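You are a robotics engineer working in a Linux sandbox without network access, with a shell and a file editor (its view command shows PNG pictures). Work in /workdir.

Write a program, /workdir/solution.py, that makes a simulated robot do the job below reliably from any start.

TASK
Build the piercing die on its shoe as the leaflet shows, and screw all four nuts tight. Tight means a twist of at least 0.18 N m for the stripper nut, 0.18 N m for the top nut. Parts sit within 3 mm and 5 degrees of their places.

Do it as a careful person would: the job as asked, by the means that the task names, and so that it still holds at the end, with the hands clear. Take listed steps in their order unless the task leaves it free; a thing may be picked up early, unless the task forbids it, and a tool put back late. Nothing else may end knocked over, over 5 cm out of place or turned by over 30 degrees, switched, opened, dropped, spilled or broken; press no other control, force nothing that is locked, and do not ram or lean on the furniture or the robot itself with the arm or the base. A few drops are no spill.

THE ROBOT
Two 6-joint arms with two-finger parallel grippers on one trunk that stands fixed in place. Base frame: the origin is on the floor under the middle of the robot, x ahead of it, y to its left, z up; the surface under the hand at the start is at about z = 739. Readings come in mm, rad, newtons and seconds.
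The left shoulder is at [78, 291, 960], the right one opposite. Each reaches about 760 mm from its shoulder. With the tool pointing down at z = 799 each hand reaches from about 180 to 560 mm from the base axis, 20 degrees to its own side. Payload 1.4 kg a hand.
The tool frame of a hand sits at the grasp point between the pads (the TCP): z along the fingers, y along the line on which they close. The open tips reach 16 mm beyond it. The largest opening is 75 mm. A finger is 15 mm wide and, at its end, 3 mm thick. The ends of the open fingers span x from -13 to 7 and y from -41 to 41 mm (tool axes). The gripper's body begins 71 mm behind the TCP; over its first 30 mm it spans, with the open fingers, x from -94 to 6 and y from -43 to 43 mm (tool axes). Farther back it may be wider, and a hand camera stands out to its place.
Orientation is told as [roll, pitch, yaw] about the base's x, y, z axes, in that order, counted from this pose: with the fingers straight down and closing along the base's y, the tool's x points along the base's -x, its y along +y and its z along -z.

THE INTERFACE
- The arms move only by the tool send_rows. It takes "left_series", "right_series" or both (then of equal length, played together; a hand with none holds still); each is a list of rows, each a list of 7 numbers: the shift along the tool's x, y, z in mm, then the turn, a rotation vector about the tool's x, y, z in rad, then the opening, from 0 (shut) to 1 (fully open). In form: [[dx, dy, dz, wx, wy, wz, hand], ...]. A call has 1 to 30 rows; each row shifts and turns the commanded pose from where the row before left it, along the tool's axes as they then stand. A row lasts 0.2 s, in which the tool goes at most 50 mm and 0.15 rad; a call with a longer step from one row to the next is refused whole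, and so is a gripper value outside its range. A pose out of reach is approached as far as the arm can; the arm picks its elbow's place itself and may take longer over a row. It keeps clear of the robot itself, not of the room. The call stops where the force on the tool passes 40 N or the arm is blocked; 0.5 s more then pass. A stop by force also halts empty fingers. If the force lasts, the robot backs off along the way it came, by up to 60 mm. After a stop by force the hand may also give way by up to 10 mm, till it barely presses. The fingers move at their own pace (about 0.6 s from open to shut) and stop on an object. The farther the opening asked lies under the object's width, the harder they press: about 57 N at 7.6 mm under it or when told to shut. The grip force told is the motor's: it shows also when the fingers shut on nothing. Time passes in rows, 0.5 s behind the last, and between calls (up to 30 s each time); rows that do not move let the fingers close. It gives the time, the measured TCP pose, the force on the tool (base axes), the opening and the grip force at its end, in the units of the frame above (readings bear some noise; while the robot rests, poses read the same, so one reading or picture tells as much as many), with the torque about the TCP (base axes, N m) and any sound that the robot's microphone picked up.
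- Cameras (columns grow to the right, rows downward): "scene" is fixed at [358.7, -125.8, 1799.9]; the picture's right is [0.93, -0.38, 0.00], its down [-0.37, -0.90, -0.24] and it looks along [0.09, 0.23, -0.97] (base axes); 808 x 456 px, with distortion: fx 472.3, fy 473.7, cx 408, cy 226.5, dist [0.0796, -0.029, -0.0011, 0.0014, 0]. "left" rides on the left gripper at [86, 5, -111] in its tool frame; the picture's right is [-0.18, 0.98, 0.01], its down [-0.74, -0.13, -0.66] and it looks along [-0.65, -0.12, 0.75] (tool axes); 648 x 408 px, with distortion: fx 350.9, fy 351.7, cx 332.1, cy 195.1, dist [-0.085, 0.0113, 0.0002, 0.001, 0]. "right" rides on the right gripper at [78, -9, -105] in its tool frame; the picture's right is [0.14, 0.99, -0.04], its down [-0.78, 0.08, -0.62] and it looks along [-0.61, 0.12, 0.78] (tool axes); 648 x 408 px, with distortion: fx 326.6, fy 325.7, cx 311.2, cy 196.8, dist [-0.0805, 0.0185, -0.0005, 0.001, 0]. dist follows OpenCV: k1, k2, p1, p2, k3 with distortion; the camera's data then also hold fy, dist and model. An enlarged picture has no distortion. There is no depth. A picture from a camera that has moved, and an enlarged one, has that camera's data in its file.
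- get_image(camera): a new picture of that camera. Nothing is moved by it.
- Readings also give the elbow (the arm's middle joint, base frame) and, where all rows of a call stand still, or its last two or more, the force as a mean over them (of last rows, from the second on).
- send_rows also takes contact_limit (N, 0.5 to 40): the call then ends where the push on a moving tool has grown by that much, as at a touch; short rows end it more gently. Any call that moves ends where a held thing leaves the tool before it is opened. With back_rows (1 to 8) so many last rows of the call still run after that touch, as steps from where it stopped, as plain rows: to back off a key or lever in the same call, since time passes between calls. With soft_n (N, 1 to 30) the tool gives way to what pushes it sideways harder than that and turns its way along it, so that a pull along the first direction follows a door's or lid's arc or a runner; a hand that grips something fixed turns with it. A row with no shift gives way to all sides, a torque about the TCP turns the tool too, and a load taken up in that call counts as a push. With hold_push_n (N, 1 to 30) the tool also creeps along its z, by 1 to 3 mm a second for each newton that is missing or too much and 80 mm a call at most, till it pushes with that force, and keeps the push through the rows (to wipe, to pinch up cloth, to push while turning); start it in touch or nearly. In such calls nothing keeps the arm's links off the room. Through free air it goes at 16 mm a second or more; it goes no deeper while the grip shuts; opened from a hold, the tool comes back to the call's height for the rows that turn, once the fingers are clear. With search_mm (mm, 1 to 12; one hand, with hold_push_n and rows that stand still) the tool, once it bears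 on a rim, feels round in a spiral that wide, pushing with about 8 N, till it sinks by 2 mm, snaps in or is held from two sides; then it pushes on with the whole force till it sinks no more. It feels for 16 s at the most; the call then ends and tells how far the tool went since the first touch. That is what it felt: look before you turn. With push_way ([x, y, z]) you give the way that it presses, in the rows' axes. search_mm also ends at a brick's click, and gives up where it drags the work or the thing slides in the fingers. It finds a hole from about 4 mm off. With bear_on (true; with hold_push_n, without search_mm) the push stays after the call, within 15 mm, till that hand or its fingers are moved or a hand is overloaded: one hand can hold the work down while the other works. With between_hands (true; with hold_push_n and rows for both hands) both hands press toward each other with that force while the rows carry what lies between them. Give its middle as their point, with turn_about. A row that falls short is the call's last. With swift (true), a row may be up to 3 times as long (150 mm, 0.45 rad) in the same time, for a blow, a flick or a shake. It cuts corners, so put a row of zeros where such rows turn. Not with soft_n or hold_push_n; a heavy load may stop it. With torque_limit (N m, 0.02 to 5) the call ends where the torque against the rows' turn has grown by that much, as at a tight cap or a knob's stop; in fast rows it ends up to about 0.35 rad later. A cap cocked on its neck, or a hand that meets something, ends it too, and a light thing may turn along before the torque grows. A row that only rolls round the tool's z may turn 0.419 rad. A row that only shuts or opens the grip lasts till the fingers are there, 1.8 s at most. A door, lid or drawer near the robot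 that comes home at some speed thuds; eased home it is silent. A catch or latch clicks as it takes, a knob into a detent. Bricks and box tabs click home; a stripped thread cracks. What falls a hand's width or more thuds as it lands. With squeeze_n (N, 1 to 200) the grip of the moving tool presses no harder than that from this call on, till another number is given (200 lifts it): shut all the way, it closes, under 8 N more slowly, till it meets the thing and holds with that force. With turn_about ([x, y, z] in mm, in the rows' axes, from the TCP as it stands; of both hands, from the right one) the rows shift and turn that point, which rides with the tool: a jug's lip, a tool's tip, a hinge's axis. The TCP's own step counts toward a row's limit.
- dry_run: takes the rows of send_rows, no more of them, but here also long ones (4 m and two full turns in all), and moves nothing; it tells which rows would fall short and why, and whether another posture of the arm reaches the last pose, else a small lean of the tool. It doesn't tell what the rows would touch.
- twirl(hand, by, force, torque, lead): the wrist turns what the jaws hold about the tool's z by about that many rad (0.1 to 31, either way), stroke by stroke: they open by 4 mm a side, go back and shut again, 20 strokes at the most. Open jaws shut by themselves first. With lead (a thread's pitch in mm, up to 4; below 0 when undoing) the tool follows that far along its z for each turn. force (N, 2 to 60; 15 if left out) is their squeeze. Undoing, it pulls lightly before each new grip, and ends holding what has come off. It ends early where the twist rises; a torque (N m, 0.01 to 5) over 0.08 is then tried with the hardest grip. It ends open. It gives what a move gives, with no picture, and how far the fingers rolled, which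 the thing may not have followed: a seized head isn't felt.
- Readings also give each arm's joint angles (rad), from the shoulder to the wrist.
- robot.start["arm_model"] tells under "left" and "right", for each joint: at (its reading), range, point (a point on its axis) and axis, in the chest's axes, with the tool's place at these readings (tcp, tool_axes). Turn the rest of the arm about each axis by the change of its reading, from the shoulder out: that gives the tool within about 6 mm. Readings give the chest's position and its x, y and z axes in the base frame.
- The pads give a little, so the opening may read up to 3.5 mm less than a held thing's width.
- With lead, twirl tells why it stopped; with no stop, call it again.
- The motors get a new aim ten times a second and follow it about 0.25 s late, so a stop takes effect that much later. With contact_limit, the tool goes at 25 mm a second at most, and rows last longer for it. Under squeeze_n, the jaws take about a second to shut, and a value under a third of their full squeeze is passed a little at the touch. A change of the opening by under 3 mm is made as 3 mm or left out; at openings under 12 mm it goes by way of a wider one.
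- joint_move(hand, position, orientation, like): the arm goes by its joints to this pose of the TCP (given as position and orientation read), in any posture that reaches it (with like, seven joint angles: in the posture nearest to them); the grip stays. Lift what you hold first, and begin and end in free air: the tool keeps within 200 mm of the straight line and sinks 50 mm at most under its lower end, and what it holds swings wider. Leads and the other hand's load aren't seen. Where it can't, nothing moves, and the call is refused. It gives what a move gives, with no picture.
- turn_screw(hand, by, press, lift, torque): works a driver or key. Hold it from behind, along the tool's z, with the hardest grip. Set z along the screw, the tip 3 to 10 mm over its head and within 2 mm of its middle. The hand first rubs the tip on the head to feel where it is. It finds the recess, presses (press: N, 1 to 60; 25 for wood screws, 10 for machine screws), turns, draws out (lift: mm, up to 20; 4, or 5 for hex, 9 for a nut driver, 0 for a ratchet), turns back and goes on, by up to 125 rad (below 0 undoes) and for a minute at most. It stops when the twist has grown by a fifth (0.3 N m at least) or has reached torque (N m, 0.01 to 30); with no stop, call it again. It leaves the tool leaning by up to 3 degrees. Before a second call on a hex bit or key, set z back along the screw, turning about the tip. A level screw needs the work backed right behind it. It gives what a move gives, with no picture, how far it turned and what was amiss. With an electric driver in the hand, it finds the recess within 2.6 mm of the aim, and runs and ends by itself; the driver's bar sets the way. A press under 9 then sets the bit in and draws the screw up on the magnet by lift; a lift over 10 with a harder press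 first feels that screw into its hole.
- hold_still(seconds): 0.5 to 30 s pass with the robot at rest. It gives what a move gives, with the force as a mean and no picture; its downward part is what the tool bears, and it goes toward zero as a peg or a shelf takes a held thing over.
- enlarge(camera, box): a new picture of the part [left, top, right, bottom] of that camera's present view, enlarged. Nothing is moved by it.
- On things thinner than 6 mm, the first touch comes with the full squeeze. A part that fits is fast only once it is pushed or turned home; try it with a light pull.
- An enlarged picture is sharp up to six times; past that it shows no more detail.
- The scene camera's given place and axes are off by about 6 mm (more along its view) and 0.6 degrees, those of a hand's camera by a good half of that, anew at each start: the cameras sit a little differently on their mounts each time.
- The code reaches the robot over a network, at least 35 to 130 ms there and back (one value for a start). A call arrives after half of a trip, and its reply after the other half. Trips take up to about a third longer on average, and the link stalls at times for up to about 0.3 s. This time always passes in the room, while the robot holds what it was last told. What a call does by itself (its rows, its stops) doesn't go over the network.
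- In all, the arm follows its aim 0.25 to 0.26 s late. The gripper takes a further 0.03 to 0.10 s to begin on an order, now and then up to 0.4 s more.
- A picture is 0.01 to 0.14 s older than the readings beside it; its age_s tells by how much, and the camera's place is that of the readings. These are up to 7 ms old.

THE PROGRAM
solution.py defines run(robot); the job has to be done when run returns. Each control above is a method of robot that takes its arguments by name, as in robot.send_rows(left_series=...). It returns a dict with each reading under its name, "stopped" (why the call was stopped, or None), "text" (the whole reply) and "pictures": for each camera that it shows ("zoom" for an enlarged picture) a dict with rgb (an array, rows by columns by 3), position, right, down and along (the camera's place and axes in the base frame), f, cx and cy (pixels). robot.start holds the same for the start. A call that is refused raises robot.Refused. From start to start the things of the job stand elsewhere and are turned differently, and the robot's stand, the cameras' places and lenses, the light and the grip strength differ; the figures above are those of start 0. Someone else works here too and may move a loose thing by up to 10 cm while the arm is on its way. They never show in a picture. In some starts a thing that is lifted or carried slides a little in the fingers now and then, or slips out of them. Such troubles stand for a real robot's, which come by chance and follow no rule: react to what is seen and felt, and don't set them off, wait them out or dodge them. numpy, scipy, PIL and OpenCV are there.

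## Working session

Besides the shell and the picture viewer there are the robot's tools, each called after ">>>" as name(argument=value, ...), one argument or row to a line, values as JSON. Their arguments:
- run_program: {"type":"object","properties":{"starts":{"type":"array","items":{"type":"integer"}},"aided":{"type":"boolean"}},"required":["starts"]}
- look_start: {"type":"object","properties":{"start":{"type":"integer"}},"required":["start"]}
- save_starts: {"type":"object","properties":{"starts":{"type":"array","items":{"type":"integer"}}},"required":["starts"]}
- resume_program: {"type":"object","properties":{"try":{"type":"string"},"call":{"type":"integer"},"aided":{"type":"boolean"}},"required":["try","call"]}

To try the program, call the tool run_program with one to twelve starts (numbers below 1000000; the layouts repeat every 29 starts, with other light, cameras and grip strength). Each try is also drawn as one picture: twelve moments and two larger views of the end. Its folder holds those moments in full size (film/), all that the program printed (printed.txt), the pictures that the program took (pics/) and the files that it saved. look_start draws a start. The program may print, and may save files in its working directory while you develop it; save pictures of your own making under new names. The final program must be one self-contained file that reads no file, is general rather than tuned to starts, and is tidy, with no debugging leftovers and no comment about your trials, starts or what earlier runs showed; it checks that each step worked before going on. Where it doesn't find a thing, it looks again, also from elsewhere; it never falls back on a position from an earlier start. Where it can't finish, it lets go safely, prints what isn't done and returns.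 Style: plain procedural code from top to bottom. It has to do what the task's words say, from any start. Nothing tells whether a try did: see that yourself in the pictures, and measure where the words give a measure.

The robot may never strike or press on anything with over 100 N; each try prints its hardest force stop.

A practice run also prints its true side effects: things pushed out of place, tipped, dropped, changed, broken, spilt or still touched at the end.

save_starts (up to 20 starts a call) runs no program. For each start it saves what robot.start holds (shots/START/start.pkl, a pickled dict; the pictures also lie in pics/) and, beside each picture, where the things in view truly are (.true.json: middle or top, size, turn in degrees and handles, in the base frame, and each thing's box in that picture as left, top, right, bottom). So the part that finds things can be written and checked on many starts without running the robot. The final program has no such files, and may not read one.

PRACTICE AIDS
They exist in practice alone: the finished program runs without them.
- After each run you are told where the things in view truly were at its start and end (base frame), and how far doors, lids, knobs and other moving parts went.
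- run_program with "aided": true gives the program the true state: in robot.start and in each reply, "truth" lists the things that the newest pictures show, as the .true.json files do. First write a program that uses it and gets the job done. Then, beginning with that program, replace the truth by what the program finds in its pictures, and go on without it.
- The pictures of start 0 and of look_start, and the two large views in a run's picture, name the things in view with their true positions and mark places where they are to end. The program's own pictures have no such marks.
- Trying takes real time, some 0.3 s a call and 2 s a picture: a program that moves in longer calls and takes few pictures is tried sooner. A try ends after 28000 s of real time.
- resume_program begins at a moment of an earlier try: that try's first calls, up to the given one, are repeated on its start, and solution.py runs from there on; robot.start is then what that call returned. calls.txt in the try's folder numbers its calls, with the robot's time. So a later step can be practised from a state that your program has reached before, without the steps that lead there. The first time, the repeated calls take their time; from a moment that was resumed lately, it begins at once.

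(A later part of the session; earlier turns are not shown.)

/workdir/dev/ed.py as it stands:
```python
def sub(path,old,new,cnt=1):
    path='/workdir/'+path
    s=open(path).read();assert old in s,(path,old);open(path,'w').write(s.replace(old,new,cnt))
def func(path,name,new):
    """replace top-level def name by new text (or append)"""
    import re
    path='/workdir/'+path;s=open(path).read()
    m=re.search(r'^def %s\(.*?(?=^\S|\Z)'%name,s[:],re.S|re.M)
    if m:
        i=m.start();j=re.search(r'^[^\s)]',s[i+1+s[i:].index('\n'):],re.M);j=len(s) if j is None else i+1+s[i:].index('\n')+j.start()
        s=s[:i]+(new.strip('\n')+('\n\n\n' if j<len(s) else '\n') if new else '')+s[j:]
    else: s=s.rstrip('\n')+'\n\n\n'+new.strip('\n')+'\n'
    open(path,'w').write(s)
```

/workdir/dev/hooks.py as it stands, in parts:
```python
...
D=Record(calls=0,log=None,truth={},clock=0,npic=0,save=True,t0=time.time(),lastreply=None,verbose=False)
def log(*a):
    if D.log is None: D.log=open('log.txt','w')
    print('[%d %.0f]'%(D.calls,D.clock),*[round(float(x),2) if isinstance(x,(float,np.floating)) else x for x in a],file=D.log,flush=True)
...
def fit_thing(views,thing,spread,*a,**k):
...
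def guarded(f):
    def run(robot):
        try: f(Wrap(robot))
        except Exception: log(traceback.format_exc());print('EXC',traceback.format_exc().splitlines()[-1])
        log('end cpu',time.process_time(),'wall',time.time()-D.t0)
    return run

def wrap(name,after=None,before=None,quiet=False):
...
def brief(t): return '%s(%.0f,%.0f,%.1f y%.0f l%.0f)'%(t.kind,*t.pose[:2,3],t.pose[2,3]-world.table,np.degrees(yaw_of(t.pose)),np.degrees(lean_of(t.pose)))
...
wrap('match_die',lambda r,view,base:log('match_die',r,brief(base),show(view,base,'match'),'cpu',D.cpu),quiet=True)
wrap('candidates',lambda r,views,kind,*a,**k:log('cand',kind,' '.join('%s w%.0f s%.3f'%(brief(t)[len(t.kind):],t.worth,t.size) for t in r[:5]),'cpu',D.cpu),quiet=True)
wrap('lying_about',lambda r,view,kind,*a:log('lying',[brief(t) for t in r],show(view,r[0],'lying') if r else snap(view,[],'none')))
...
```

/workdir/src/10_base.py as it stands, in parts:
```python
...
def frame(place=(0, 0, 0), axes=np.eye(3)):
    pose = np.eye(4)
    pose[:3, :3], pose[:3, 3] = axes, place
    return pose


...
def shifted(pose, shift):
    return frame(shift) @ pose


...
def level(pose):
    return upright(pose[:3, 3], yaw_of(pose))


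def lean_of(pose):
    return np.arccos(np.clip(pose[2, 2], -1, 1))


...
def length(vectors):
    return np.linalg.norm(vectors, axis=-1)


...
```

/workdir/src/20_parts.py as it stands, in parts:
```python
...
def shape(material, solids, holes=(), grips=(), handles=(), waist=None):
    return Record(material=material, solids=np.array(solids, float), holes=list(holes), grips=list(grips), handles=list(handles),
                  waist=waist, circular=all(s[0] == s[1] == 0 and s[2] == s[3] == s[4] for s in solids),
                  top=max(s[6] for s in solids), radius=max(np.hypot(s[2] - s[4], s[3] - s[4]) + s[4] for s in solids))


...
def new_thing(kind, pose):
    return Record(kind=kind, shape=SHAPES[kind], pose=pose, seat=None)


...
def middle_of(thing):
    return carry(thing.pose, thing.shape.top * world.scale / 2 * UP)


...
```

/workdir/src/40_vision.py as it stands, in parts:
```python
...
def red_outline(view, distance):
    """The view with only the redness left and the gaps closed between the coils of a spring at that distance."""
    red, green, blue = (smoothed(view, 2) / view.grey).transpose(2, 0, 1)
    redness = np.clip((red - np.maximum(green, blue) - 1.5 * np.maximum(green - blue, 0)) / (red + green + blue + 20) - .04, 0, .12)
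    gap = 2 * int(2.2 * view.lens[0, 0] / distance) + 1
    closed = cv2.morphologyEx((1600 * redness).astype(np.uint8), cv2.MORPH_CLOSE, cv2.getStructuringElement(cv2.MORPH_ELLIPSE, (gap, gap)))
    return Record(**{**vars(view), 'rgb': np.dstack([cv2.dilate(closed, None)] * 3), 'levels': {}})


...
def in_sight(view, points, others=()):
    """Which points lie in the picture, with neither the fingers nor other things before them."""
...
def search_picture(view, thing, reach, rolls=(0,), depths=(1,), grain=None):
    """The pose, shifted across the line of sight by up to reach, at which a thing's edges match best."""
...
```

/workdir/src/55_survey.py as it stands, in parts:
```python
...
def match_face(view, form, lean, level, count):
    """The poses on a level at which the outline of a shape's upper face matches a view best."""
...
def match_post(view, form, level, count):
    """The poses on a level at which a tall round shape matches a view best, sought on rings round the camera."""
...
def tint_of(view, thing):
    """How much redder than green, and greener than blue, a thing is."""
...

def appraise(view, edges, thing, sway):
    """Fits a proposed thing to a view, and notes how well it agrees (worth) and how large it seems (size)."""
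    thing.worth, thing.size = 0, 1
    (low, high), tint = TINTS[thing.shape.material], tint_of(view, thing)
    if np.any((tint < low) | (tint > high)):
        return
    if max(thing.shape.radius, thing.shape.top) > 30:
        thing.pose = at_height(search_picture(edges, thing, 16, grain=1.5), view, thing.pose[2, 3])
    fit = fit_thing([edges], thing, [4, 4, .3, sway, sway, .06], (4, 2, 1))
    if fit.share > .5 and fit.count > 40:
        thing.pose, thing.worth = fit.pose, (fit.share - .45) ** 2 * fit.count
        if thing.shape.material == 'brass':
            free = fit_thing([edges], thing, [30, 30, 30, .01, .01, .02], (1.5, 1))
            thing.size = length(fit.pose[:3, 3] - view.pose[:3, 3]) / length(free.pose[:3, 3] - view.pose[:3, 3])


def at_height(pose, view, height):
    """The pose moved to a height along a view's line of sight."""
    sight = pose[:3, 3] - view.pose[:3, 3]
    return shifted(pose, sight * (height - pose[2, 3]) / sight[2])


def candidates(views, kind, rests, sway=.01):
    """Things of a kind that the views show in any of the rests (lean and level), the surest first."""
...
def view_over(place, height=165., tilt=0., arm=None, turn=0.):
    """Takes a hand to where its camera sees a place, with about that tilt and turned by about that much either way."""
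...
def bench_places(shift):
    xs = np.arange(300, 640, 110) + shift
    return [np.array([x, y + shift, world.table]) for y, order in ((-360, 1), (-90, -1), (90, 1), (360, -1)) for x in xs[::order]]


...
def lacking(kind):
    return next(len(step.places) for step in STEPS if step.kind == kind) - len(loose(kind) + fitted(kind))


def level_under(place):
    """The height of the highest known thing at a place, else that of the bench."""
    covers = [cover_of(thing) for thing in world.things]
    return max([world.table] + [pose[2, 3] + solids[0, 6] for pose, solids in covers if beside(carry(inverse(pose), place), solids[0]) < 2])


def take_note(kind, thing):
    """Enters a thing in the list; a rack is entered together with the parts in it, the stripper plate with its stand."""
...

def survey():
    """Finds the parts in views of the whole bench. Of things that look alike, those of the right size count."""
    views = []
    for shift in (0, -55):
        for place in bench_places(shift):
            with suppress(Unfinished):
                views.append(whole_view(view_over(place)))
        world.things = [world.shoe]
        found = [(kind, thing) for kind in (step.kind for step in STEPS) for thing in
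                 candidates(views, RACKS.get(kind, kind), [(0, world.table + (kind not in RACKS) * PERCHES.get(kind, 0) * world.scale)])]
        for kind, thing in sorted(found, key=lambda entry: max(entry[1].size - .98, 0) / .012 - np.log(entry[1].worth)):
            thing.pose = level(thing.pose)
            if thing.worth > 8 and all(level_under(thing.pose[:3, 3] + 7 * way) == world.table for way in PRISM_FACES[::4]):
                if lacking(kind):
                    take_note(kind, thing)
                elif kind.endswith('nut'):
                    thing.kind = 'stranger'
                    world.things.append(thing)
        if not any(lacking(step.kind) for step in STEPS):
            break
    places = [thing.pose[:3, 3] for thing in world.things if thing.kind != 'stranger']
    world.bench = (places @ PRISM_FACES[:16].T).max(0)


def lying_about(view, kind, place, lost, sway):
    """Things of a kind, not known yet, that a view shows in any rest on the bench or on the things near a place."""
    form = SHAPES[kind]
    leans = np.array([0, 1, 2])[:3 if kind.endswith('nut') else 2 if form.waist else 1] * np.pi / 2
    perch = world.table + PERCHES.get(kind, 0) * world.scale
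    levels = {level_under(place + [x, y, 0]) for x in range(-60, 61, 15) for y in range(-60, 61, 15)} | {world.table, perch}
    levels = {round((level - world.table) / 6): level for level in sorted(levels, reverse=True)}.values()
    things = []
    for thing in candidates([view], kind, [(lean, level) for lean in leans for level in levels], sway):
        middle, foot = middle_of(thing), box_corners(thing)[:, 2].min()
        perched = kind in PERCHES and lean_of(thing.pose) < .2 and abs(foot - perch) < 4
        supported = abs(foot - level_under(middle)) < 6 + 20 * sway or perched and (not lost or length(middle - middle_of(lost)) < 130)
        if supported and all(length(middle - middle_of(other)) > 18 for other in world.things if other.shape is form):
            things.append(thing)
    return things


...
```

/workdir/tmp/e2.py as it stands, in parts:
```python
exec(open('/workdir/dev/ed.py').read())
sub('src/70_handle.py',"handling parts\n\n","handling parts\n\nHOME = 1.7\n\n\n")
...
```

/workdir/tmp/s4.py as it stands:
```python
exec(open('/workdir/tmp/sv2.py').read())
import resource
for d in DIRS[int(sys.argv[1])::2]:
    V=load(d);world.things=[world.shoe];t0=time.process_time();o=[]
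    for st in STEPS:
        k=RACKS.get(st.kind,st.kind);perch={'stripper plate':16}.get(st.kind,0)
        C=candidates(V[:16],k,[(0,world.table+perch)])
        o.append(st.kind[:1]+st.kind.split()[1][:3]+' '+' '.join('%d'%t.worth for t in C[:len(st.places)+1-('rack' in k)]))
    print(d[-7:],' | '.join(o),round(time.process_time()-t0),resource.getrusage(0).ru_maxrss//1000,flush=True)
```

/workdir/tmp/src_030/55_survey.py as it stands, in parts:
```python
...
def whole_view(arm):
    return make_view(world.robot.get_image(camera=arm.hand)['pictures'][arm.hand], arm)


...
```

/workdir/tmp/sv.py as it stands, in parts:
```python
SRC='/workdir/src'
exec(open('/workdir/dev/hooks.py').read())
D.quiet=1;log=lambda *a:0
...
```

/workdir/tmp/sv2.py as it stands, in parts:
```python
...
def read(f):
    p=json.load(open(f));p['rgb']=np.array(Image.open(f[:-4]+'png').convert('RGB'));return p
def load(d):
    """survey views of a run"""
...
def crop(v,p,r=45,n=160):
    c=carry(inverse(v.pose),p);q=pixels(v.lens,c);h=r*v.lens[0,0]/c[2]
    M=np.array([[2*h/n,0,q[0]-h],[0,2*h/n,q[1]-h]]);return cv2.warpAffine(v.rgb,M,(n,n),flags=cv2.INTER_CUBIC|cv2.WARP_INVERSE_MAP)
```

```bash
cd /workdir && python3 - <<'E'
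exec(open('dev/ed.py').read())
S='src/55_survey.py'
func(S,'appraise','''
def appraise(view, edges, thing, sway):
    """Fits a proposed thing to a view, and notes how well it agrees (worth) and how large it seems (size)."""
    thing.worth, thing.size = 0, 1
    (low, high), tint = TINTS[thing.shape.material], tint_of(view, thing)
    if np.any((tint < low) | (tint > high)):
        return
    if max(thing.shape.radius, thing.shape.top) > 30:
        thing.pose = at_height(search_picture(edges, thing, 16, grain=1.5), view, thing.pose[2, 3])
    fit = fit_thing([edges], thing, [4, 4, .3 if edges is view else 4, sway, sway, .06], (4, 2, 1))
    if fit.share > .5 and fit.count > 40:
        thing.pose, thing.worth = at_height(fit.pose, view, thing.pose[2, 3]), (fit.share - .45) ** 2 * fit.count
        if thing.shape.material == 'brass':
            free = fit_thing([edges], thing, [30, 30, 30, .01, .01, .02], (1.5, 1))
            thing.size = length(fit.pose[:3, 3] - view.pose[:3, 3]) / length(free.pose[:3, 3] - view.pose[:3, 3])
''')
func(S,'candidates','''
def proposals(view, kind, rests, sway=.01):
    """Things of a kind that a view may show in any of the rests (lean and height)."""
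    form, found = SHAPES[kind], []
    edges = red_outline(view, 1.2 * (view.pose[2, 3] - world.table)) if form.material == 'red' else view
    for lean, height in rests:
        post = form.top > 3 * form.radius and not lean
        for pose in match_post(edges, form, height, 4) if post else match_face(edges, form, lean, height, 8):
            found.append(new_thing(kind, pose))
            appraise(view, edges, found[-1], sway)
    return [thing for thing in found if thing.worth > .3]


def merged(found):
    """The things of the right size that the proposals amount to, the surest first."""
    things = []
    for thing in sorted(found, key=lambda thing: -thing.worth):
        for other in things:
            shift = middle_of(thing) - middle_of(other)
            if length(shift) < 15 and abs(shift[2]) < 5 and abs(lean_of(thing.pose) - lean_of(other.pose)) < .5:
                other.worth += thing.worth
                other.pose = shifted(other.pose, shift * thing.worth / other.worth)
                other.size += (thing.size - other.size) * thing.worth / other.worth
                break
        else:
            things.append(Record(**vars(thing)))
    return sorted((thing for thing in things if .93 < thing.size < 1.04), key=lambda thing: -thing.worth)
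''')
func(S,'survey','''
def survey():
    """Finds the parts in views of the whole bench. Of things that look alike, those of the right size count."""
    found = {step.kind: [] for step in STEPS}
    for shift in (0, -55):
        world.things = [world.shoe]
        for place in bench_places(shift):
            with suppress(Unfinished):
                view = whole_view(view_over(place))
                for kind in found:
                    perch = 0 if kind in RACKS else PERCHES.get(kind, 0)
                    found[kind] += proposals(view, RACKS.get(kind, kind), [(0, world.table + perch * world.scale)])
        entries = [(kind, thing) for kind in found for thing in merged(found[kind])]
        for kind, thing in sorted(entries, key=lambda entry: max(entry[1].size - .98, 0) / .012 - np.log(entry[1].worth)):
            thing.pose = level(thing.pose)
            if thing.worth > 8 and all(level_under(thing.pose[:3, 3] + 7 * way) == world.table for way in PRISM_FACES[::4]):
                if lacking(kind):
                    take_note(kind, thing)
                elif kind.endswith('nut'):
                    thing.kind = 'stranger'
                    world.things.append(thing)
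        if not any(lacking(step.kind) for step in STEPS):
            break
    places = [thing.pose[:3, 3] for thing in world.things if thing.kind != 'stranger']
    world.bench = (places @ PRISM_FACES[:16].T).max(0)
''')
sub(S,'''    levels = {level_under(place + [x, y, 0]) for x in range(-60, 61, 15) for y in range(-60, 61, 15)} | {world.table, perch}
    levels = {round((level - world.table) / 6): level for level in sorted(levels, reverse=True)}.values()
''','''    heights = {level_under(place + [x, y, 0]) for x in range(-60, 61, 15) for y in range(-60, 61, 15)} | {world.table, perch}
    heights = {round((height - world.table) / 6): height for height in sorted(heights, reverse=True)}.values()
''')
sub(S,"candidates([view], kind, [(lean, level) for lean in leans for level in levels], sway):","merged(proposals(view, kind, [(lean, height) for lean in leans for height in heights], sway)):")
s=open('dev/hooks.py').read()
i=s.index("wrap('candidates'");j=s.index('\n',i)
s=s[:i]+"wrap('proposals',quiet=True)\nwrap('merged',lambda r,f:r and log('cand',r[0].kind,' '.join('%s w%.0f s%.3f'%(brief(t)[len(t.kind):],t.worth,t.size) for t in r[:5])))"+s[j:]
s=s.replace("'wall',time.time()-D.t0)\n    return run","'wall',time.time()-D.t0,'MB',__import__('resource').getrusage(0).ru_maxrss//1000)\n    return run")
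open('dev/hooks.py','w').write(s)
sub('tmp/s4.py',"candidates(V[:16],k,[(0,world.table+perch)])","merged(sum((proposals(v,k,[(0,world.table+perch)]) for v in V[:16]),[]))")
sub('tmp/s4.py',"for st in STEPS:","for st in STEPS[5:6]:")
E
(python3 tmp/s4.py 0 & python3 tmp/s4.py 1; wait)
```

```text
_start1 dspr 71 70 16 163
_start0 dspr 39 34 16 163
_start2 dspr 21 14 3 181
start17 dspr 62 28 2 187
_start5 dspr 95 89 3 181
_start3 dspr 93 39 3 187
_start9 dspr 55 41 8 181
_start8 dspr 207 7 8 187
start12 dspr 88 88 4 257
_start1 dspr 142 56 7 262
_start3 dspr 42 15 16 281
start19 dspr 62 33 12 306
```

```bash
cd /workdir && cat > tmp/s1.py <<'E'
exec(open('/workdir/tmp/sv2.py').read())
rows=[]
for s,P in(('030_start8',[(334,110)]),('030_start2',[(491,-205),(555,-119)]),('032_start3',[(705,298),(406,-99)])):
    V=load('runs/'+s)
    for p in P:
        p=np.r_[p,world.table+25];W=sorted((v for v in V if in_sight(v,np.array([p,p+25*UP,p-25*UP])).all()),key=lambda v:length(v.pose[:3,3]-p))[:5]
        r=[];o=[];world.things=[world.shoe]
        for v in W:
            e=red_outline(v,1.2*(v.pose[2,3]-world.table));r+=[crop(v,p),crop(e,p)]
            t=new_thing('die spring',frame(p-25*UP));t.pose=at_height(search_picture(e,t,16,grain=1.5),v,t.pose[2,3]);b=fit_thing([e],t,[10,10,10,.01,.01,.06],(4,2,1))
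            P2=match_post(e,t.shape,world.table,4);q=min(P2,key=lambda q:length(q[:2,3]-p[:2]))
            o.append('%s %.2f z%.0f prop %.0f %s'%(tint_of(v,t),b.share,b.pose[2,3]-world.table,length(q[:2,3]-t.pose[:2,3]),tint_of(v,new_thing(t.kind,q))))
        print(s,o)
        rows.append(np.hstack(r+[r[0]*0]*(10-len(r))))
Image.fromarray(np.vstack(rows)).save('tmp/a.png')
E
python3 tmp/s1.py
```

```text
030_start8 ['[0.26 0.02] 0.69 z10 prop 1 [0.27 0.02]', '[0.29 0.03] 0.39 z-3 prop 0 [0.27 0.03]', '[0.27 0.03] 0.60 z-6 prop 1 [0.26 0.03]']
030_start2 ['[0.26 0.  ] 0.71 z6 prop 1 [0.25 0.  ]', '[0.29 0.  ] 0.06 z-6 prop 1 [0.27 0.  ]', '[0.25 0.  ] 0.18 z1 prop 2 [0.26 0.  ]', '[0.21 0.  ] 0.62 z3 prop 2 [ 0.21 -0.  ]']
030_start2 ['[ 0.3  -0.01] 0.68 z10 prop 1 [ 0.3  -0.01]', '[0.29 0.  ] 0.69 z5 prop 0 [0.28 0.  ]', '[0.21 0.  ] 0.63 z0 prop 1 [ 0.22 -0.  ]', '[0.26 0.  ] 0.32 z-10 prop 2 [0.23 0.  ]']Traceback (most recent call last):
  File "/workdir/tmp/s1.py", line 11, in <module>
    P2=match_post(e,t.shape,world.table,4);q=min(P2,key=lambda q:length(q[:2,3]-p[:2]))
                                             ~~~^^^^^^^^^^^^^^^^^^^^^^^^^^^^^^^^^^^^^^^
ValueError: min() iterable argument is empty
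```

View /workdir/tmp/a.png

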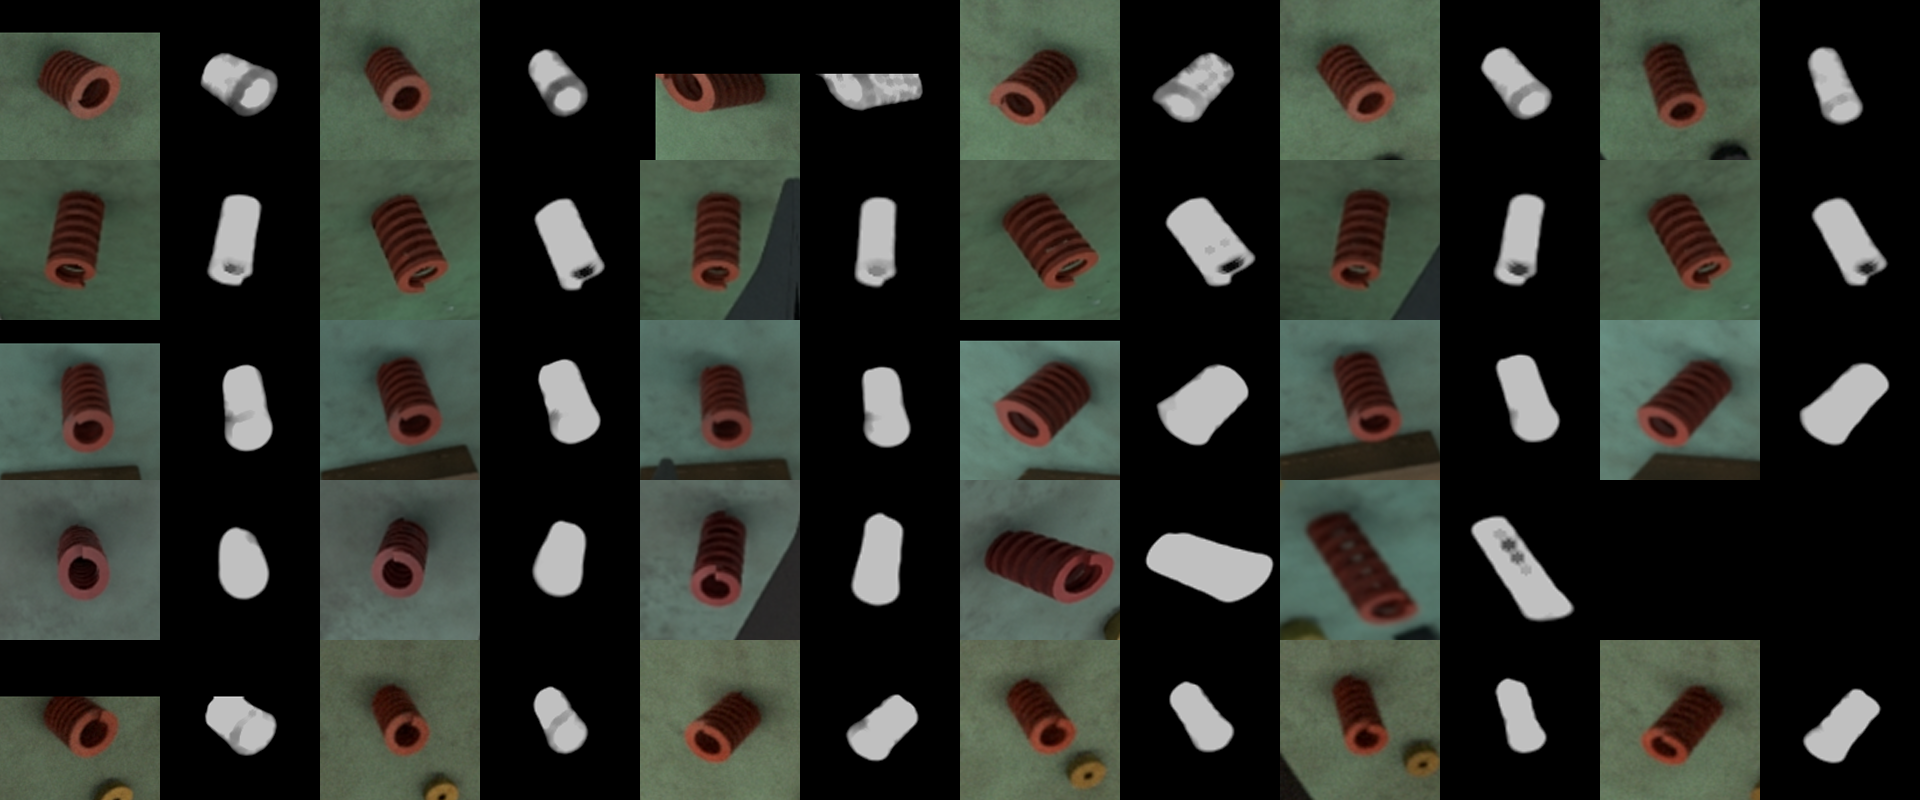

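```bash
cd /workdir && python3 - <<'E'
exec(open('dev/ed.py').read())
S='src/55_survey.py'
sub(S,"    fit = fit_thing([edges], thing, [4, 4, .3 if edges is view else 4, sway, sway, .06], (4, 2, 1))\n",
"""    spread, reaches = ([4, 4, .3], (4, 2, 1)) if edges is view else ([10, 10, 10], (7, 5, 3, 2))
    fit = fit_thing([edges], thing, spread + [sway, sway, .06], reaches)
""")
E
(python3 tmp/s4.py 0 & python3 tmp/s4.py 1; wait) | sort; sed -i 's/np.dstack(\[cv2.dilate(closed, None)\] \* 3)/np.dstack([closed] * 3)/' src/40_vision.py; echo nodilate;  (python3 tmp/s4.py 0 & python3 tmp/s4.py 1; wait) | sort
```

```text
_start0 dspr 40 31 3 163
_start1 dspr 140 62 21 262
_start1 dspr 84 77 3 163
_start2 dspr 32 24 9 180
_start3 dspr 41 15 4 279
_start3 dspr 92 40 9 187
_start5 dspr 96 88 8 180
_start8 dspr 222 14 11 187
_start9 dspr 55 41 11 180
start12 dspr 89 86 21 255
start17 dspr 62 28 8 187
start19 dspr 63 31 3 302
nodilate
_start0 dspr 36 35 8 163
_start1 dspr 111 60 8 163
_start1 dspr 147 58 11 262
_start2 dspr 67 64 13 180
_start3 dspr 119 93 15 187
_start3 dspr 75 35 7 280
_start5 dspr 99 90 16 180
_start8 dspr 273 72 4 187
_start9 dspr 53 44 4 180
start12 dspr 75 67 8 253
start17 dspr 69 31 13 187
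start19 dspr 63 18 3 305
```

```bash
cd /workdir && cat > solution.py <<'E'
SRC='/workdir/src'
exec(open('/workdir/dev/hooks.py').read())
D.limit=6600
run=guarded(job)
E
python3 -c "exec(open('solution.py').read())"; cp -r src tmp/src_033
```

```text
(no output)
```

>>> run_program(
  starts=[0,1,3,5,9,12,17,19],
  aided=true,
)

```text
start 0: the program ran to its end; ended at 1156 s after 694 calls; force stops 0; side effects: none; picture: runs/033_start0/film.png
truly, at the start (base frame, mm): die shoe middle [528.0, 78.0, 763.0], turned -95.0 degrees; stripper plate middle [517.0, -80.0, 760.0], turned 4.0 degrees; punch plate middle [630.0, 145.0, 756.0], turned 122.0 degrees; backing plate middle [510.0, 333.0, 749.0], turned 68.0 degrees; die button middle [425.0, -243.0, 747.0], turned 170.0 degrees; strip guide middle [426.0, 40.0, 745.0], turned -30.0 degrees; guide pillar middle [651.0, 398.0, 793.0], turned 52.0 degrees; die spring middle [494.0, 433.0, 764.0], turned 163.0 degrees; headed punch middle [648.0, -103.0, 777.0], turned -88.0 degrees; die button middle [584.0, 9.0, 747.0], turned 97.0 degrees; strip guide middle [456.0, 235.0, 745.0], turned -69.0 degrees; guide pillar middle [664.0, 346.0, 793.0], turned 75.0 degrees; die spring middle [392.0, 134.0, 764.0], turned 178.0 degrees; headed punch middle [674.0, -146.0, 777.0], turned 170.0 degrees; stripper nut middle [344.0, 106.0, 746.0], turned -18.0 degrees; top nut middle [362.0, -50.0, 746.0], turned 112.0 degrees
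truly, at the end (base frame, mm): die shoe middle [528.0, 78.0, 763.0], turned -95.0 degrees; stripper plate middle [528.0, 77.0, 776.0], turned 85.0 degrees; punch plate middle [630.0, 145.0, 756.0], turned 122.0 degrees; backing plate middle [510.0, 333.0, 749.0], turned 68.0 degrees; die button middle [527.0, 66.0, 761.0], turned -73.0 degrees; guide pillar middle [651.0, 398.0, 793.0], turned 52.0 degrees; die spring middle [494.0, 433.0, 764.0], turned 163.0 degrees; headed punch middle [648.0, -103.0, 777.0], turned -88.0 degrees; die button middle [529.0, 90.0, 763.0], turned 40.0 degrees; strip guide middle [531.0, 114.0, 767.0], turned 85.0 degrees; guide pillar middle [664.0, 346.0, 793.0], turned 75.0 degrees; die spring middle [392.0, 134.0, 764.0], turned 178.0 degrees; headed punch middle [674.0, -146.0, 777.0], turned 170.0 degrees; stripper nut middle [531.0, 114.0, 793.0], turned 155.0 degrees; top nut middle [362.0, -50.0, 746.0], turned 112.0 degrees; stripper nut middle [543.0, 218.0, 746.0], turned 37.0 degrees
Stopped because a stripper nut is not to be found. Not fitted: 2 x stripper nut, 2 x guide pillar, 2 x die spring, 1 x punch plate, 2 x headed punch, 1 x backing plate, 2 x top nut.

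start 1: the program ran to its end; ended at 1410 s after 789 calls; force stops 0; side effects: none; picture: runs/033_start1/film.png
truly, at the start (base frame, mm): die shoe middle [478.0, 29.0, 772.0], turned -98.0 degrees; stripper plate middle [359.0, 146.0, 767.0], turned 123.0 degrees; punch plate middle [610.0, 1.0, 765.0], turned -74.0 degrees; backing plate middle [418.0, -158.0, 758.0], turned -121.0 degrees; die button middle [349.0, 251.0, 756.0], turned 77.0 degrees; strip guide middle [688.0, -301.0, 753.0], turned -91.0 degrees; guide pillar middle [470.0, 257.0, 803.0], turned 179.0 degrees; die spring middle [686.0, 268.0, 773.0], turned 18.0 degrees; headed punch middle [550.0, -126.0, 786.0], turned 175.0 degrees; die button middle [532.0, -271.0, 756.0], turned -31.0 degrees; strip guide middle [348.0, -11.0, 753.0], turned -64.0 degrees; guide pillar middle [458.0, 203.0, 803.0], turned -19.0 degrees; die spring middle [400.0, -292.0, 773.0], turned -80.0 degrees; headed punch middle [551.0, -177.0, 786.0], turned 142.0 degrees; stripper nut middle [279.0, 129.0, 755.0], turned -143.0 degrees; top nut middle [489.0, -244.0, 755.0], turned 142.0 degrees
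truly, at the end (base frame, mm): die shoe middle [479.0, 29.0, 772.0], turned -98.0 degrees; stripper plate middle [479.0, 29.0, 785.0], turned 82.0 degrees; punch plate middle [610.0, 1.0, 765.0], turned -74.0 degrees; backing plate middle [418.0, -158.0, 758.0], turned -121.0 degrees; guide pillar middle [470.0, 257.0, 803.0], turned 179.0 degrees; die spring middle [686.0, 268.0, 773.0], turned 18.0 degrees; headed punch middle [550.0, -126.0, 786.0], turned 175.0 degrees; guide pillar middle [458.0, 203.0, 803.0], turned -19.0 degrees; die spring middle [400.0, -292.0, 773.0], turned -80.0 degrees; headed punch middle [551.0, -177.0, 786.0], turned 142.0 degrees; stripper nut middle [279.0, 129.0, 755.0], turned -143.0 degrees; top nut middle [489.0, -244.0, 755.0], turned 142.0 degrees; stripper nut middle [314.0, -63.0, 755.0], turned -137.0 degrees; top nut middle [421.0, 357.0, 755.0], turned -8.0 degrees; clamp nut middle [418.0, 525.0, 755.0], turned 133.0 degrees; flanged bush middle [314.0, -671.0, 761.0], turned -95.0 degrees
Stopped because a stripper nut is not to be found. Not fitted: 2 x stripper nut, 2 x guide pillar, 2 x die spring, 1 x punch plate, 2 x headed punch, 1 x backing plate, 2 x top nut.

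start 3: the program ran to its end; ended at 1274 s after 748 calls; force stops 0; side effects: none; picture: runs/033_start3/film.png
truly, at the start (base frame, mm): die shoe middle [490.0, 39.0, 767.0], turned 86.0 degrees; stripper plate middle [344.0, -201.0, 763.0], turned -71.0 degrees; punch plate middle [594.0, 9.0, 760.0], turned -105.0 degrees; backing plate middle [482.0, 255.0, 752.0], turned -85.0 degrees; die button middle [638.0, -67.0, 750.0], turned -170.0 degrees; strip guide middle [360.0, 68.0, 748.0], turned -47.0 degrees; guide pillar middle [628.0, 239.0, 798.0], turned -27.0 degrees; die spring middle [692.0, 315.0, 768.0], turned -149.0 degrees; headed punch middle [606.0, -170.0, 781.0], turned 49.0 degrees; die button middle [370.0, 287.0, 750.0], turned 123.0 degrees; strip guide middle [331.0, 343.0, 748.0], turned 77.0 degrees; guide pillar middle [628.0, 183.0, 798.0], turned 141.0 degrees; die spring middle [401.0, -90.0, 768.0], turned 1.0 degrees; headed punch middle [617.0, -221.0, 781.0], turned 43.0 degrees; stripper nut middle [374.0, 180.0, 749.0], turned -159.0 degrees; top nut middle [334.0, -279.0, 749.0], turned 76.0 degrees
truly, at the end (base frame, mm): die shoe middle [490.0, 39.0, 767.0], turned 86.0 degrees; stripper plate middle [489.0, 40.0, 780.0], turned -94.0 degrees; punch plate middle [594.0, 9.0, 760.0], turned -105.0 degrees; backing plate middle [482.0, 255.0, 752.0], turned -85.0 degrees; die button middle [489.0, 27.0, 765.0], turned -104.0 degrees; guide pillar middle [628.0, 239.0, 798.0], turned -27.0 degrees; die spring middle [692.0, 315.0, 768.0], turned -149.0 degrees; headed punch middle [606.0, -170.0, 781.0], turned 49.0 degrees; die button middle [491.0, 52.0, 765.0], turned -85.0 degrees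; strip guide middle [492.0, 77.0, 771.0], turned 86.0 degrees; guide pillar middle [628.0, 183.0, 798.0], turned 141.0 degrees; die spring middle [401.0, -90.0, 768.0], turned 1.0 degrees; headed punch middle [617.0, -221.0, 781.0], turned 43.0 degrees; stripper nut middle [492.0, 77.0, 798.0], turned -143.0 degrees; top nut middle [334.0, -279.0, 749.0], turned 76.0 degrees; stripper nut middle [398.0, 24.0, 749.0], turned 40.0 degrees
Stopped because a stripper nut is not to be found. Not fitted: 2 x stripper nut, 2 x guide pillar, 2 x die spring, 1 x punch plate, 2 x headed punch, 1 x backing plate, 2 x top nut.

start 5: the program ran to its end; ended at 1530 s after 934 calls; force stops 0; side effects: none; picture: runs/033_start5/film.png
truly, at the start (base frame, mm): die shoe middle [493.0, 116.0, 772.0], turned -74.0 degrees; stripper plate middle [514.0, -111.0, 770.0], turned 33.0 degrees; punch plate middle [610.0, 92.0, 765.0], turned -87.0 degrees; backing plate middle [443.0, 278.0, 758.0], turned 73.0 degrees; die button middle [389.0, 304.0, 756.0], turned -36.0 degrees; strip guide middle [398.0, -13.0, 754.0], turned 159.0 degrees; guide pillar middle [619.0, 302.0, 800.0], turned -98.0 degrees; die spring middle [580.0, 386.0, 772.0], turned 61.0 degrees; headed punch middle [609.0, -63.0, 784.0], turned -124.0 degrees; die button middle [407.0, 169.0, 756.0], turned -105.0 degrees; strip guide middle [317.0, -25.0, 754.0], turned -121.0 degrees; guide pillar middle [593.0, 258.0, 800.0], turned 81.0 degrees; die spring middle [503.0, -34.0, 772.0], turned 161.0 degrees; headed punch middle [619.0, -109.0, 784.0], turned -80.0 degrees; stripper nut middle [379.0, -95.0, 755.0], turned -10.0 degrees; top nut middle [431.0, 468.0, 755.0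], turned -54.0 degrees
truly, at the end (base frame, mm): die shoe middle [495.0, 117.0, 772.0], turned -74.0 degrees; stripper plate middle [494.0, 117.0, 784.0], turned -74.0 degrees; punch plate middle [610.0, 92.0, 765.0], turned -87.0 degrees; backing plate middle [443.0, 278.0, 758.0], turned 73.0 degrees; strip guide middle [485.0, 149.0, 775.0], turned 106.0 degrees; guide pillar middle [619.0, 302.0, 800.0], turned -98.0 degrees; die spring middle [580.0, 386.0, 772.0], turned 61.0 degrees; headed punch middle [609.0, -63.0, 784.0], turned -124.0 degrees; guide pillar middle [593.0, 258.0, 800.0], turned 81.0 degrees; die spring middle [503.0, -34.0, 772.0], turned 161.0 degrees; headed punch middle [619.0, -109.0, 784.0], turned -80.0 degrees; stripper nut middle [369.0, -90.0, 755.0], turned -2.0 degrees; top nut middle [431.0, 468.0, 755.0], turned -54.0 degrees; stripper nut middle [504.0, 84.0, 794.0], turned -161.0 degrees; top nut middle [361.0, 49.0, 755.0], turned 67.0 degrees; nylon roller middle [439.0, -586.0, 764.0], turned -79.0 degrees
Stopped because a stripper nut is not to be found. Not fitted: 1 x stripper nut, 2 x guide pillar, 2 x die spring, 1 x punch plate, 2 x headed punch, 1 x backing plate, 2 x top nut.

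start 9: the program ran to its end; ended at 1433 s after 804 calls; force stops 0; side effects: none; picture: runs/033_start9/film.png
truly, at the start (base frame, mm): die shoe middle [403.0, 14.0, 760.0], turned 3.0 degrees; stripper plate middle [344.0, -199.0, 755.0], turned -40.0 degrees; punch plate middle [583.0, 55.0, 753.0], turned 69.0 degrees; backing plate middle [456.0, 234.0, 745.0], turned -121.0 degrees; die button middle [715.0, 276.0, 743.0], turned -171.0 degrees; strip guide middle [275.0, 137.0, 740.0], turned 22.0 degrees; guide pillar middle [542.0, 270.0, 792.0], turned 157.0 degrees; die spring middle [447.0, 81.0, 761.0], turned 61.0 degrees; headed punch middle [518.0, -219.0, 775.0], turned 102.0 degrees; die button middle [418.0, -323.0, 743.0], turned 35.0 degrees; strip guide middle [386.0, 93.0, 740.0], turned 58.0 degrees; guide pillar middle [543.0, 211.0, 792.0], turned 167.0 degrees; die spring middle [597.0, -238.0, 761.0], turned 55.0 degrees; headed punch middle [531.0, -272.0, 775.0], turned 58.0 degrees; stripper nut middle [497.0, -127.0, 742.0], turned -170.0 degrees; top nut middle [279.0, 231.0, 742.0], turned 158.0 degrees
truly, at the end (base frame, mm): die shoe middle [403.0, 14.0, 760.0], turned 3.0 degrees; stripper plate middle [403.0, 13.0, 774.0], turned 3.0 degrees; punch plate middle [583.0, 55.0, 753.0], turned 69.0 degrees; backing plate middle [456.0, 234.0, 745.0], turned -121.0 degrees; guide pillar middle [542.0, 270.0, 792.0], turned 157.0 degrees; die spring middle [447.0, 81.0, 761.0], turned 61.0 degrees; headed punch middle [518.0, -219.0, 775.0], turned 102.0 degrees; die button middle [416.0, 15.0, 758.0], turned -123.0 degrees; guide pillar middle [543.0, 211.0, 792.0], turned 167.0 degrees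; die spring middle [597.0, -238.0, 761.0], turned 55.0 degrees; headed punch middle [531.0, -272.0, 775.0], turned 58.0 degrees; stripper nut middle [365.0, 12.0, 791.0], turned 132.0 degrees; top nut middle [279.0, 231.0, 742.0], turned 158.0 degrees; stripper nut middle [442.0, 16.0, 786.0], turned -149.0 degrees; top nut middle [313.0, 157.0, 742.0], turned 26.0 degrees; clamp nut middle [354.0, 491.0, 741.0], turned 146.0 degrees
Stopped because a stripper nut is not to be found. Not fitted: 1 x stripper nut, 2 x guide pillar, 2 x die spring, 1 x punch plate, 2 x headed punch, 1 x backing plate, 2 x top nut.

start 12: the program ran to its end; ended at 957 s after 609 calls; force stops 0; side effects: none; picture: runs/033_start12/film.png
truly, at the start (base frame, mm): die shoe middle [416.0, -55.0, 767.0], turned -80.0 degrees; stripper plate middle [594.0, -194.0, 760.0], turned -8.0 degrees; punch plate middle [662.0, -65.0, 759.0], turned -82.0 degrees; backing plate middle [580.0, -3.0, 751.0], turned 103.0 degrees; die button middle [401.0, 242.0, 749.0], turned 157.0 degrees; strip guide middle [399.0, 83.0, 747.0], turned 64.0 degrees; guide pillar middle [649.0, 188.0, 799.0], turned 138.0 degrees; die spring middle [420.0, 327.0, 768.0], turned 176.0 degrees; headed punch middle [639.0, -280.0, 781.0], turned -15.0 degrees; die button middle [476.0, 232.0, 749.0], turned -115.0 degrees; strip guide middle [441.0, -185.0, 747.0], turned 70.0 degrees; guide pillar middle [666.0, 133.0, 799.0], turned 145.0 degrees; die spring middle [554.0, -316.0, 768.0], turned -132.0 degrees; headed punch middle [650.0, -333.0, 781.0], turned -115.0 degrees; stripper nut middle [457.0, -231.0, 748.0], turned 144.0 degrees; top nut middle [645.0, 61.0, 748.0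], turned 138.0 degrees
truly, at the end (base frame, mm): die shoe middle [416.0, -55.0, 767.0], turned -80.0 degrees; stripper plate middle [416.0, -56.0, 780.0], turned 100.0 degrees; punch plate middle [662.0, -65.0, 759.0], turned -82.0 degrees; backing plate middle [580.0, -3.0, 751.0], turned 103.0 degrees; guide pillar middle [649.0, 188.0, 799.0], turned 138.0 degrees; die spring middle [420.0, 327.0, 768.0], turned 176.0 degrees; headed punch middle [639.0, -280.0, 781.0], turned -15.0 degrees; guide pillar middle [666.0, 133.0, 799.0], turned 145.0 degrees; die spring middle [554.0, -316.0, 768.0], turned -132.0 degrees; headed punch middle [650.0, -333.0, 781.0], turned -115.0 degrees; stripper nut middle [457.0, -231.0, 748.0], turned 144.0 degrees; top nut middle [645.0, 61.0, 748.0], turned 138.0 degrees; stripper nut middle [376.0, -457.0, 748.0], turned -135.0 degrees; top nut middle [389.0, -405.0, 748.0], turned 62.0 degrees; slotted strap middle [486.0, 500.0, 747.0], turned -104.0 degrees; clamp nut middle [511.0, 401.0, 748.0], turned 45.0 degrees
Stopped because a stripper nut is not to be found. Not fitted: 2 x stripper nut, 2 x guide pillar, 2 x die spring, 1 x punch plate, 2 x headed punch, 1 x backing plate, 2 x top nut.

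start 17: the program ran to its end; ended at 729 s after 375 calls; force stops 0; side effects: ds button on the floor; picture: runs/033_start17/film.png
truly, at the start (base frame, mm): die shoe middle [566.0, -8.0, 757.0], turned 86.0 degrees; stripper plate middle [419.0, -225.0, 754.0], turned -7.0 degrees; punch plate middle [649.0, -75.0, 750.0], turned -96.0 degrees; backing plate middle [575.0, 169.0, 743.0], turned -63.0 degrees; die button middle [345.0, 112.0, 741.0], turned -92.0 degrees; strip guide middle [428.0, 204.0, 739.0], turned -156.0 degrees; guide pillar middle [676.0, 218.0, 788.0], turned 57.0 degrees; die spring middle [517.0, 230.0, 758.0], turned 76.0 degrees; headed punch middle [616.0, -234.0, 771.0], turned -144.0 degrees; die button middle [533.0, -137.0, 741.0], turned -97.0 degrees; strip guide middle [514.0, -260.0, 739.0], turned 178.0 degrees; guide pillar middle [666.0, 165.0, 788.0], turned 70.0 degrees; die spring middle [336.0, -147.0, 758.0], turned -145.0 degrees; headed punch middle [612.0, -284.0, 771.0], turned -66.0 degrees; stripper nut middle [470.0, 344.0, 740.0], turned 89.0 degrees; top nut middle [401.0, 132.0, 740.0], turned 130.0 degrees
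truly, at the end (base frame, mm): die shoe middle [566.0, -8.0, 757.0], turned 86.0 degrees; stripper plate middle [419.0, -225.0, 754.0], turned -7.0 degrees; punch plate middle [649.0, -75.0, 750.0], turned -96.0 degrees; backing plate middle [575.0, 169.0, 743.0], turned -63.0 degrees; die button middle [195.0, 126.0, 1.0], turned -90.0 degrees; strip guide middle [428.0, 204.0, 739.0], turned -156.0 degrees; guide pillar middle [676.0, 218.0, 788.0], turned 57.0 degrees; die spring middle [517.0, 230.0, 758.0], turned 76.0 degrees; headed punch middle [616.0, -234.0, 771.0], turned -144.0 degrees; die button middle [533.0, -137.0, 741.0], turned -97.0 degrees; strip guide middle [514.0, -260.0, 739.0], turned 178.0 degrees; guide pillar middle [666.0, 165.0, 788.0], turned 70.0 degrees; die spring middle [336.0, -147.0, 758.0], turned -145.0 degrees; headed punch middle [612.0, -284.0, 771.0], turned -66.0 degrees; stripper nut middle [470.0, 344.0, 740.0], turned 89.0 degrees; top nut middle [401.0, 132.0, 740.0], turned 130.0 degrees
Stopped because a die button is not to be found. Not fitted: 2 x die button, 2 x strip guide, 1 x stripper plate, 2 x stripper nut, 2 x guide pillar, 2 x die spring, 1 x punch plate, 2 x headed punch, 1 x backing plate, 2 x top nut.

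start 19: the program ran to its end; ended at 1211 s after 689 calls; force stops 0; side effects: none; picture: runs/033_start19/film.png
truly, at the start (base frame, mm): die shoe middle [283.0, 177.0, 761.0], turned -28.0 degrees; stripper plate middle [411.0, 302.0, 757.0], turned -80.0 degrees; punch plate middle [472.0, 158.0, 754.0], turned -148.0 degrees; backing plate middle [319.0, -274.0, 748.0], turned 29.0 degrees; die button middle [350.0, 308.0, 746.0], turned -84.0 degrees; strip guide middle [364.0, -159.0, 743.0], turned 178.0 degrees; guide pillar middle [477.0, 365.0, 789.0], turned -69.0 degrees; die spring middle [222.0, 355.0, 762.0], turned -125.0 degrees; headed punch middle [481.0, -12.0, 774.0], turned -99.0 degrees; die button middle [470.0, 50.0, 746.0], turned -94.0 degrees; strip guide middle [568.0, 278.0, 743.0], turned -87.0 degrees; guide pillar middle [494.0, 317.0, 789.0], turned -167.0 degrees; die spring middle [433.0, -277.0, 762.0], turned -176.0 degrees; headed punch middle [491.0, -58.0, 774.0], turned 149.0 degrees; stripper nut middle [485.0, -225.0, 745.0], turned -44.0 degrees; top nut middle [202.0, 313.0, 745.0], turned 122.0 degrees
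truly, at the end (base frame, mm): die shoe middle [284.0, 176.0, 761.0], turned -27.0 degrees; stripper plate middle [284.0, 176.0, 773.0], turned -28.0 degrees; punch plate middle [472.0, 158.0, 754.0], turned -148.0 degrees; backing plate middle [319.0, -274.0, 748.0], turned 29.0 degrees; strip guide middle [253.0, 192.0, 764.0], turned 153.0 degrees; guide pillar middle [477.0, 365.0, 789.0], turned -69.0 degrees; die spring middle [222.0, 355.0, 762.0], turned -125.0 degrees; headed punch middle [481.0, -12.0, 774.0], turned -99.0 degrees; guide pillar middle [494.0, 317.0, 789.0], turned -167.0 degrees; die spring middle [433.0, -277.0, 762.0], turned -176.0 degrees; headed punch middle [491.0, -58.0, 774.0], turned 149.0 degrees; stripper nut middle [485.0, -225.0, 745.0], turned -44.0 degrees; top nut middle [202.0, 313.0, 745.0], turned 122.0 degrees; stripper nut middle [399.0, -101.0, 745.0], turned -143.0 degrees; top nut middle [334.0, -22.0, 745.0], turned 157.0 degrees; stepped packer middle [385.0, 581.0, 759.0], turned -29.0 degrees
Stopped because a stripper nut is not to be found. Not fitted: 2 x stripper nut, 2 x guide pillar, 2 x die spring, 1 x punch plate, 2 x headed punch, 1 x backing plate, 2 x top nut.
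```

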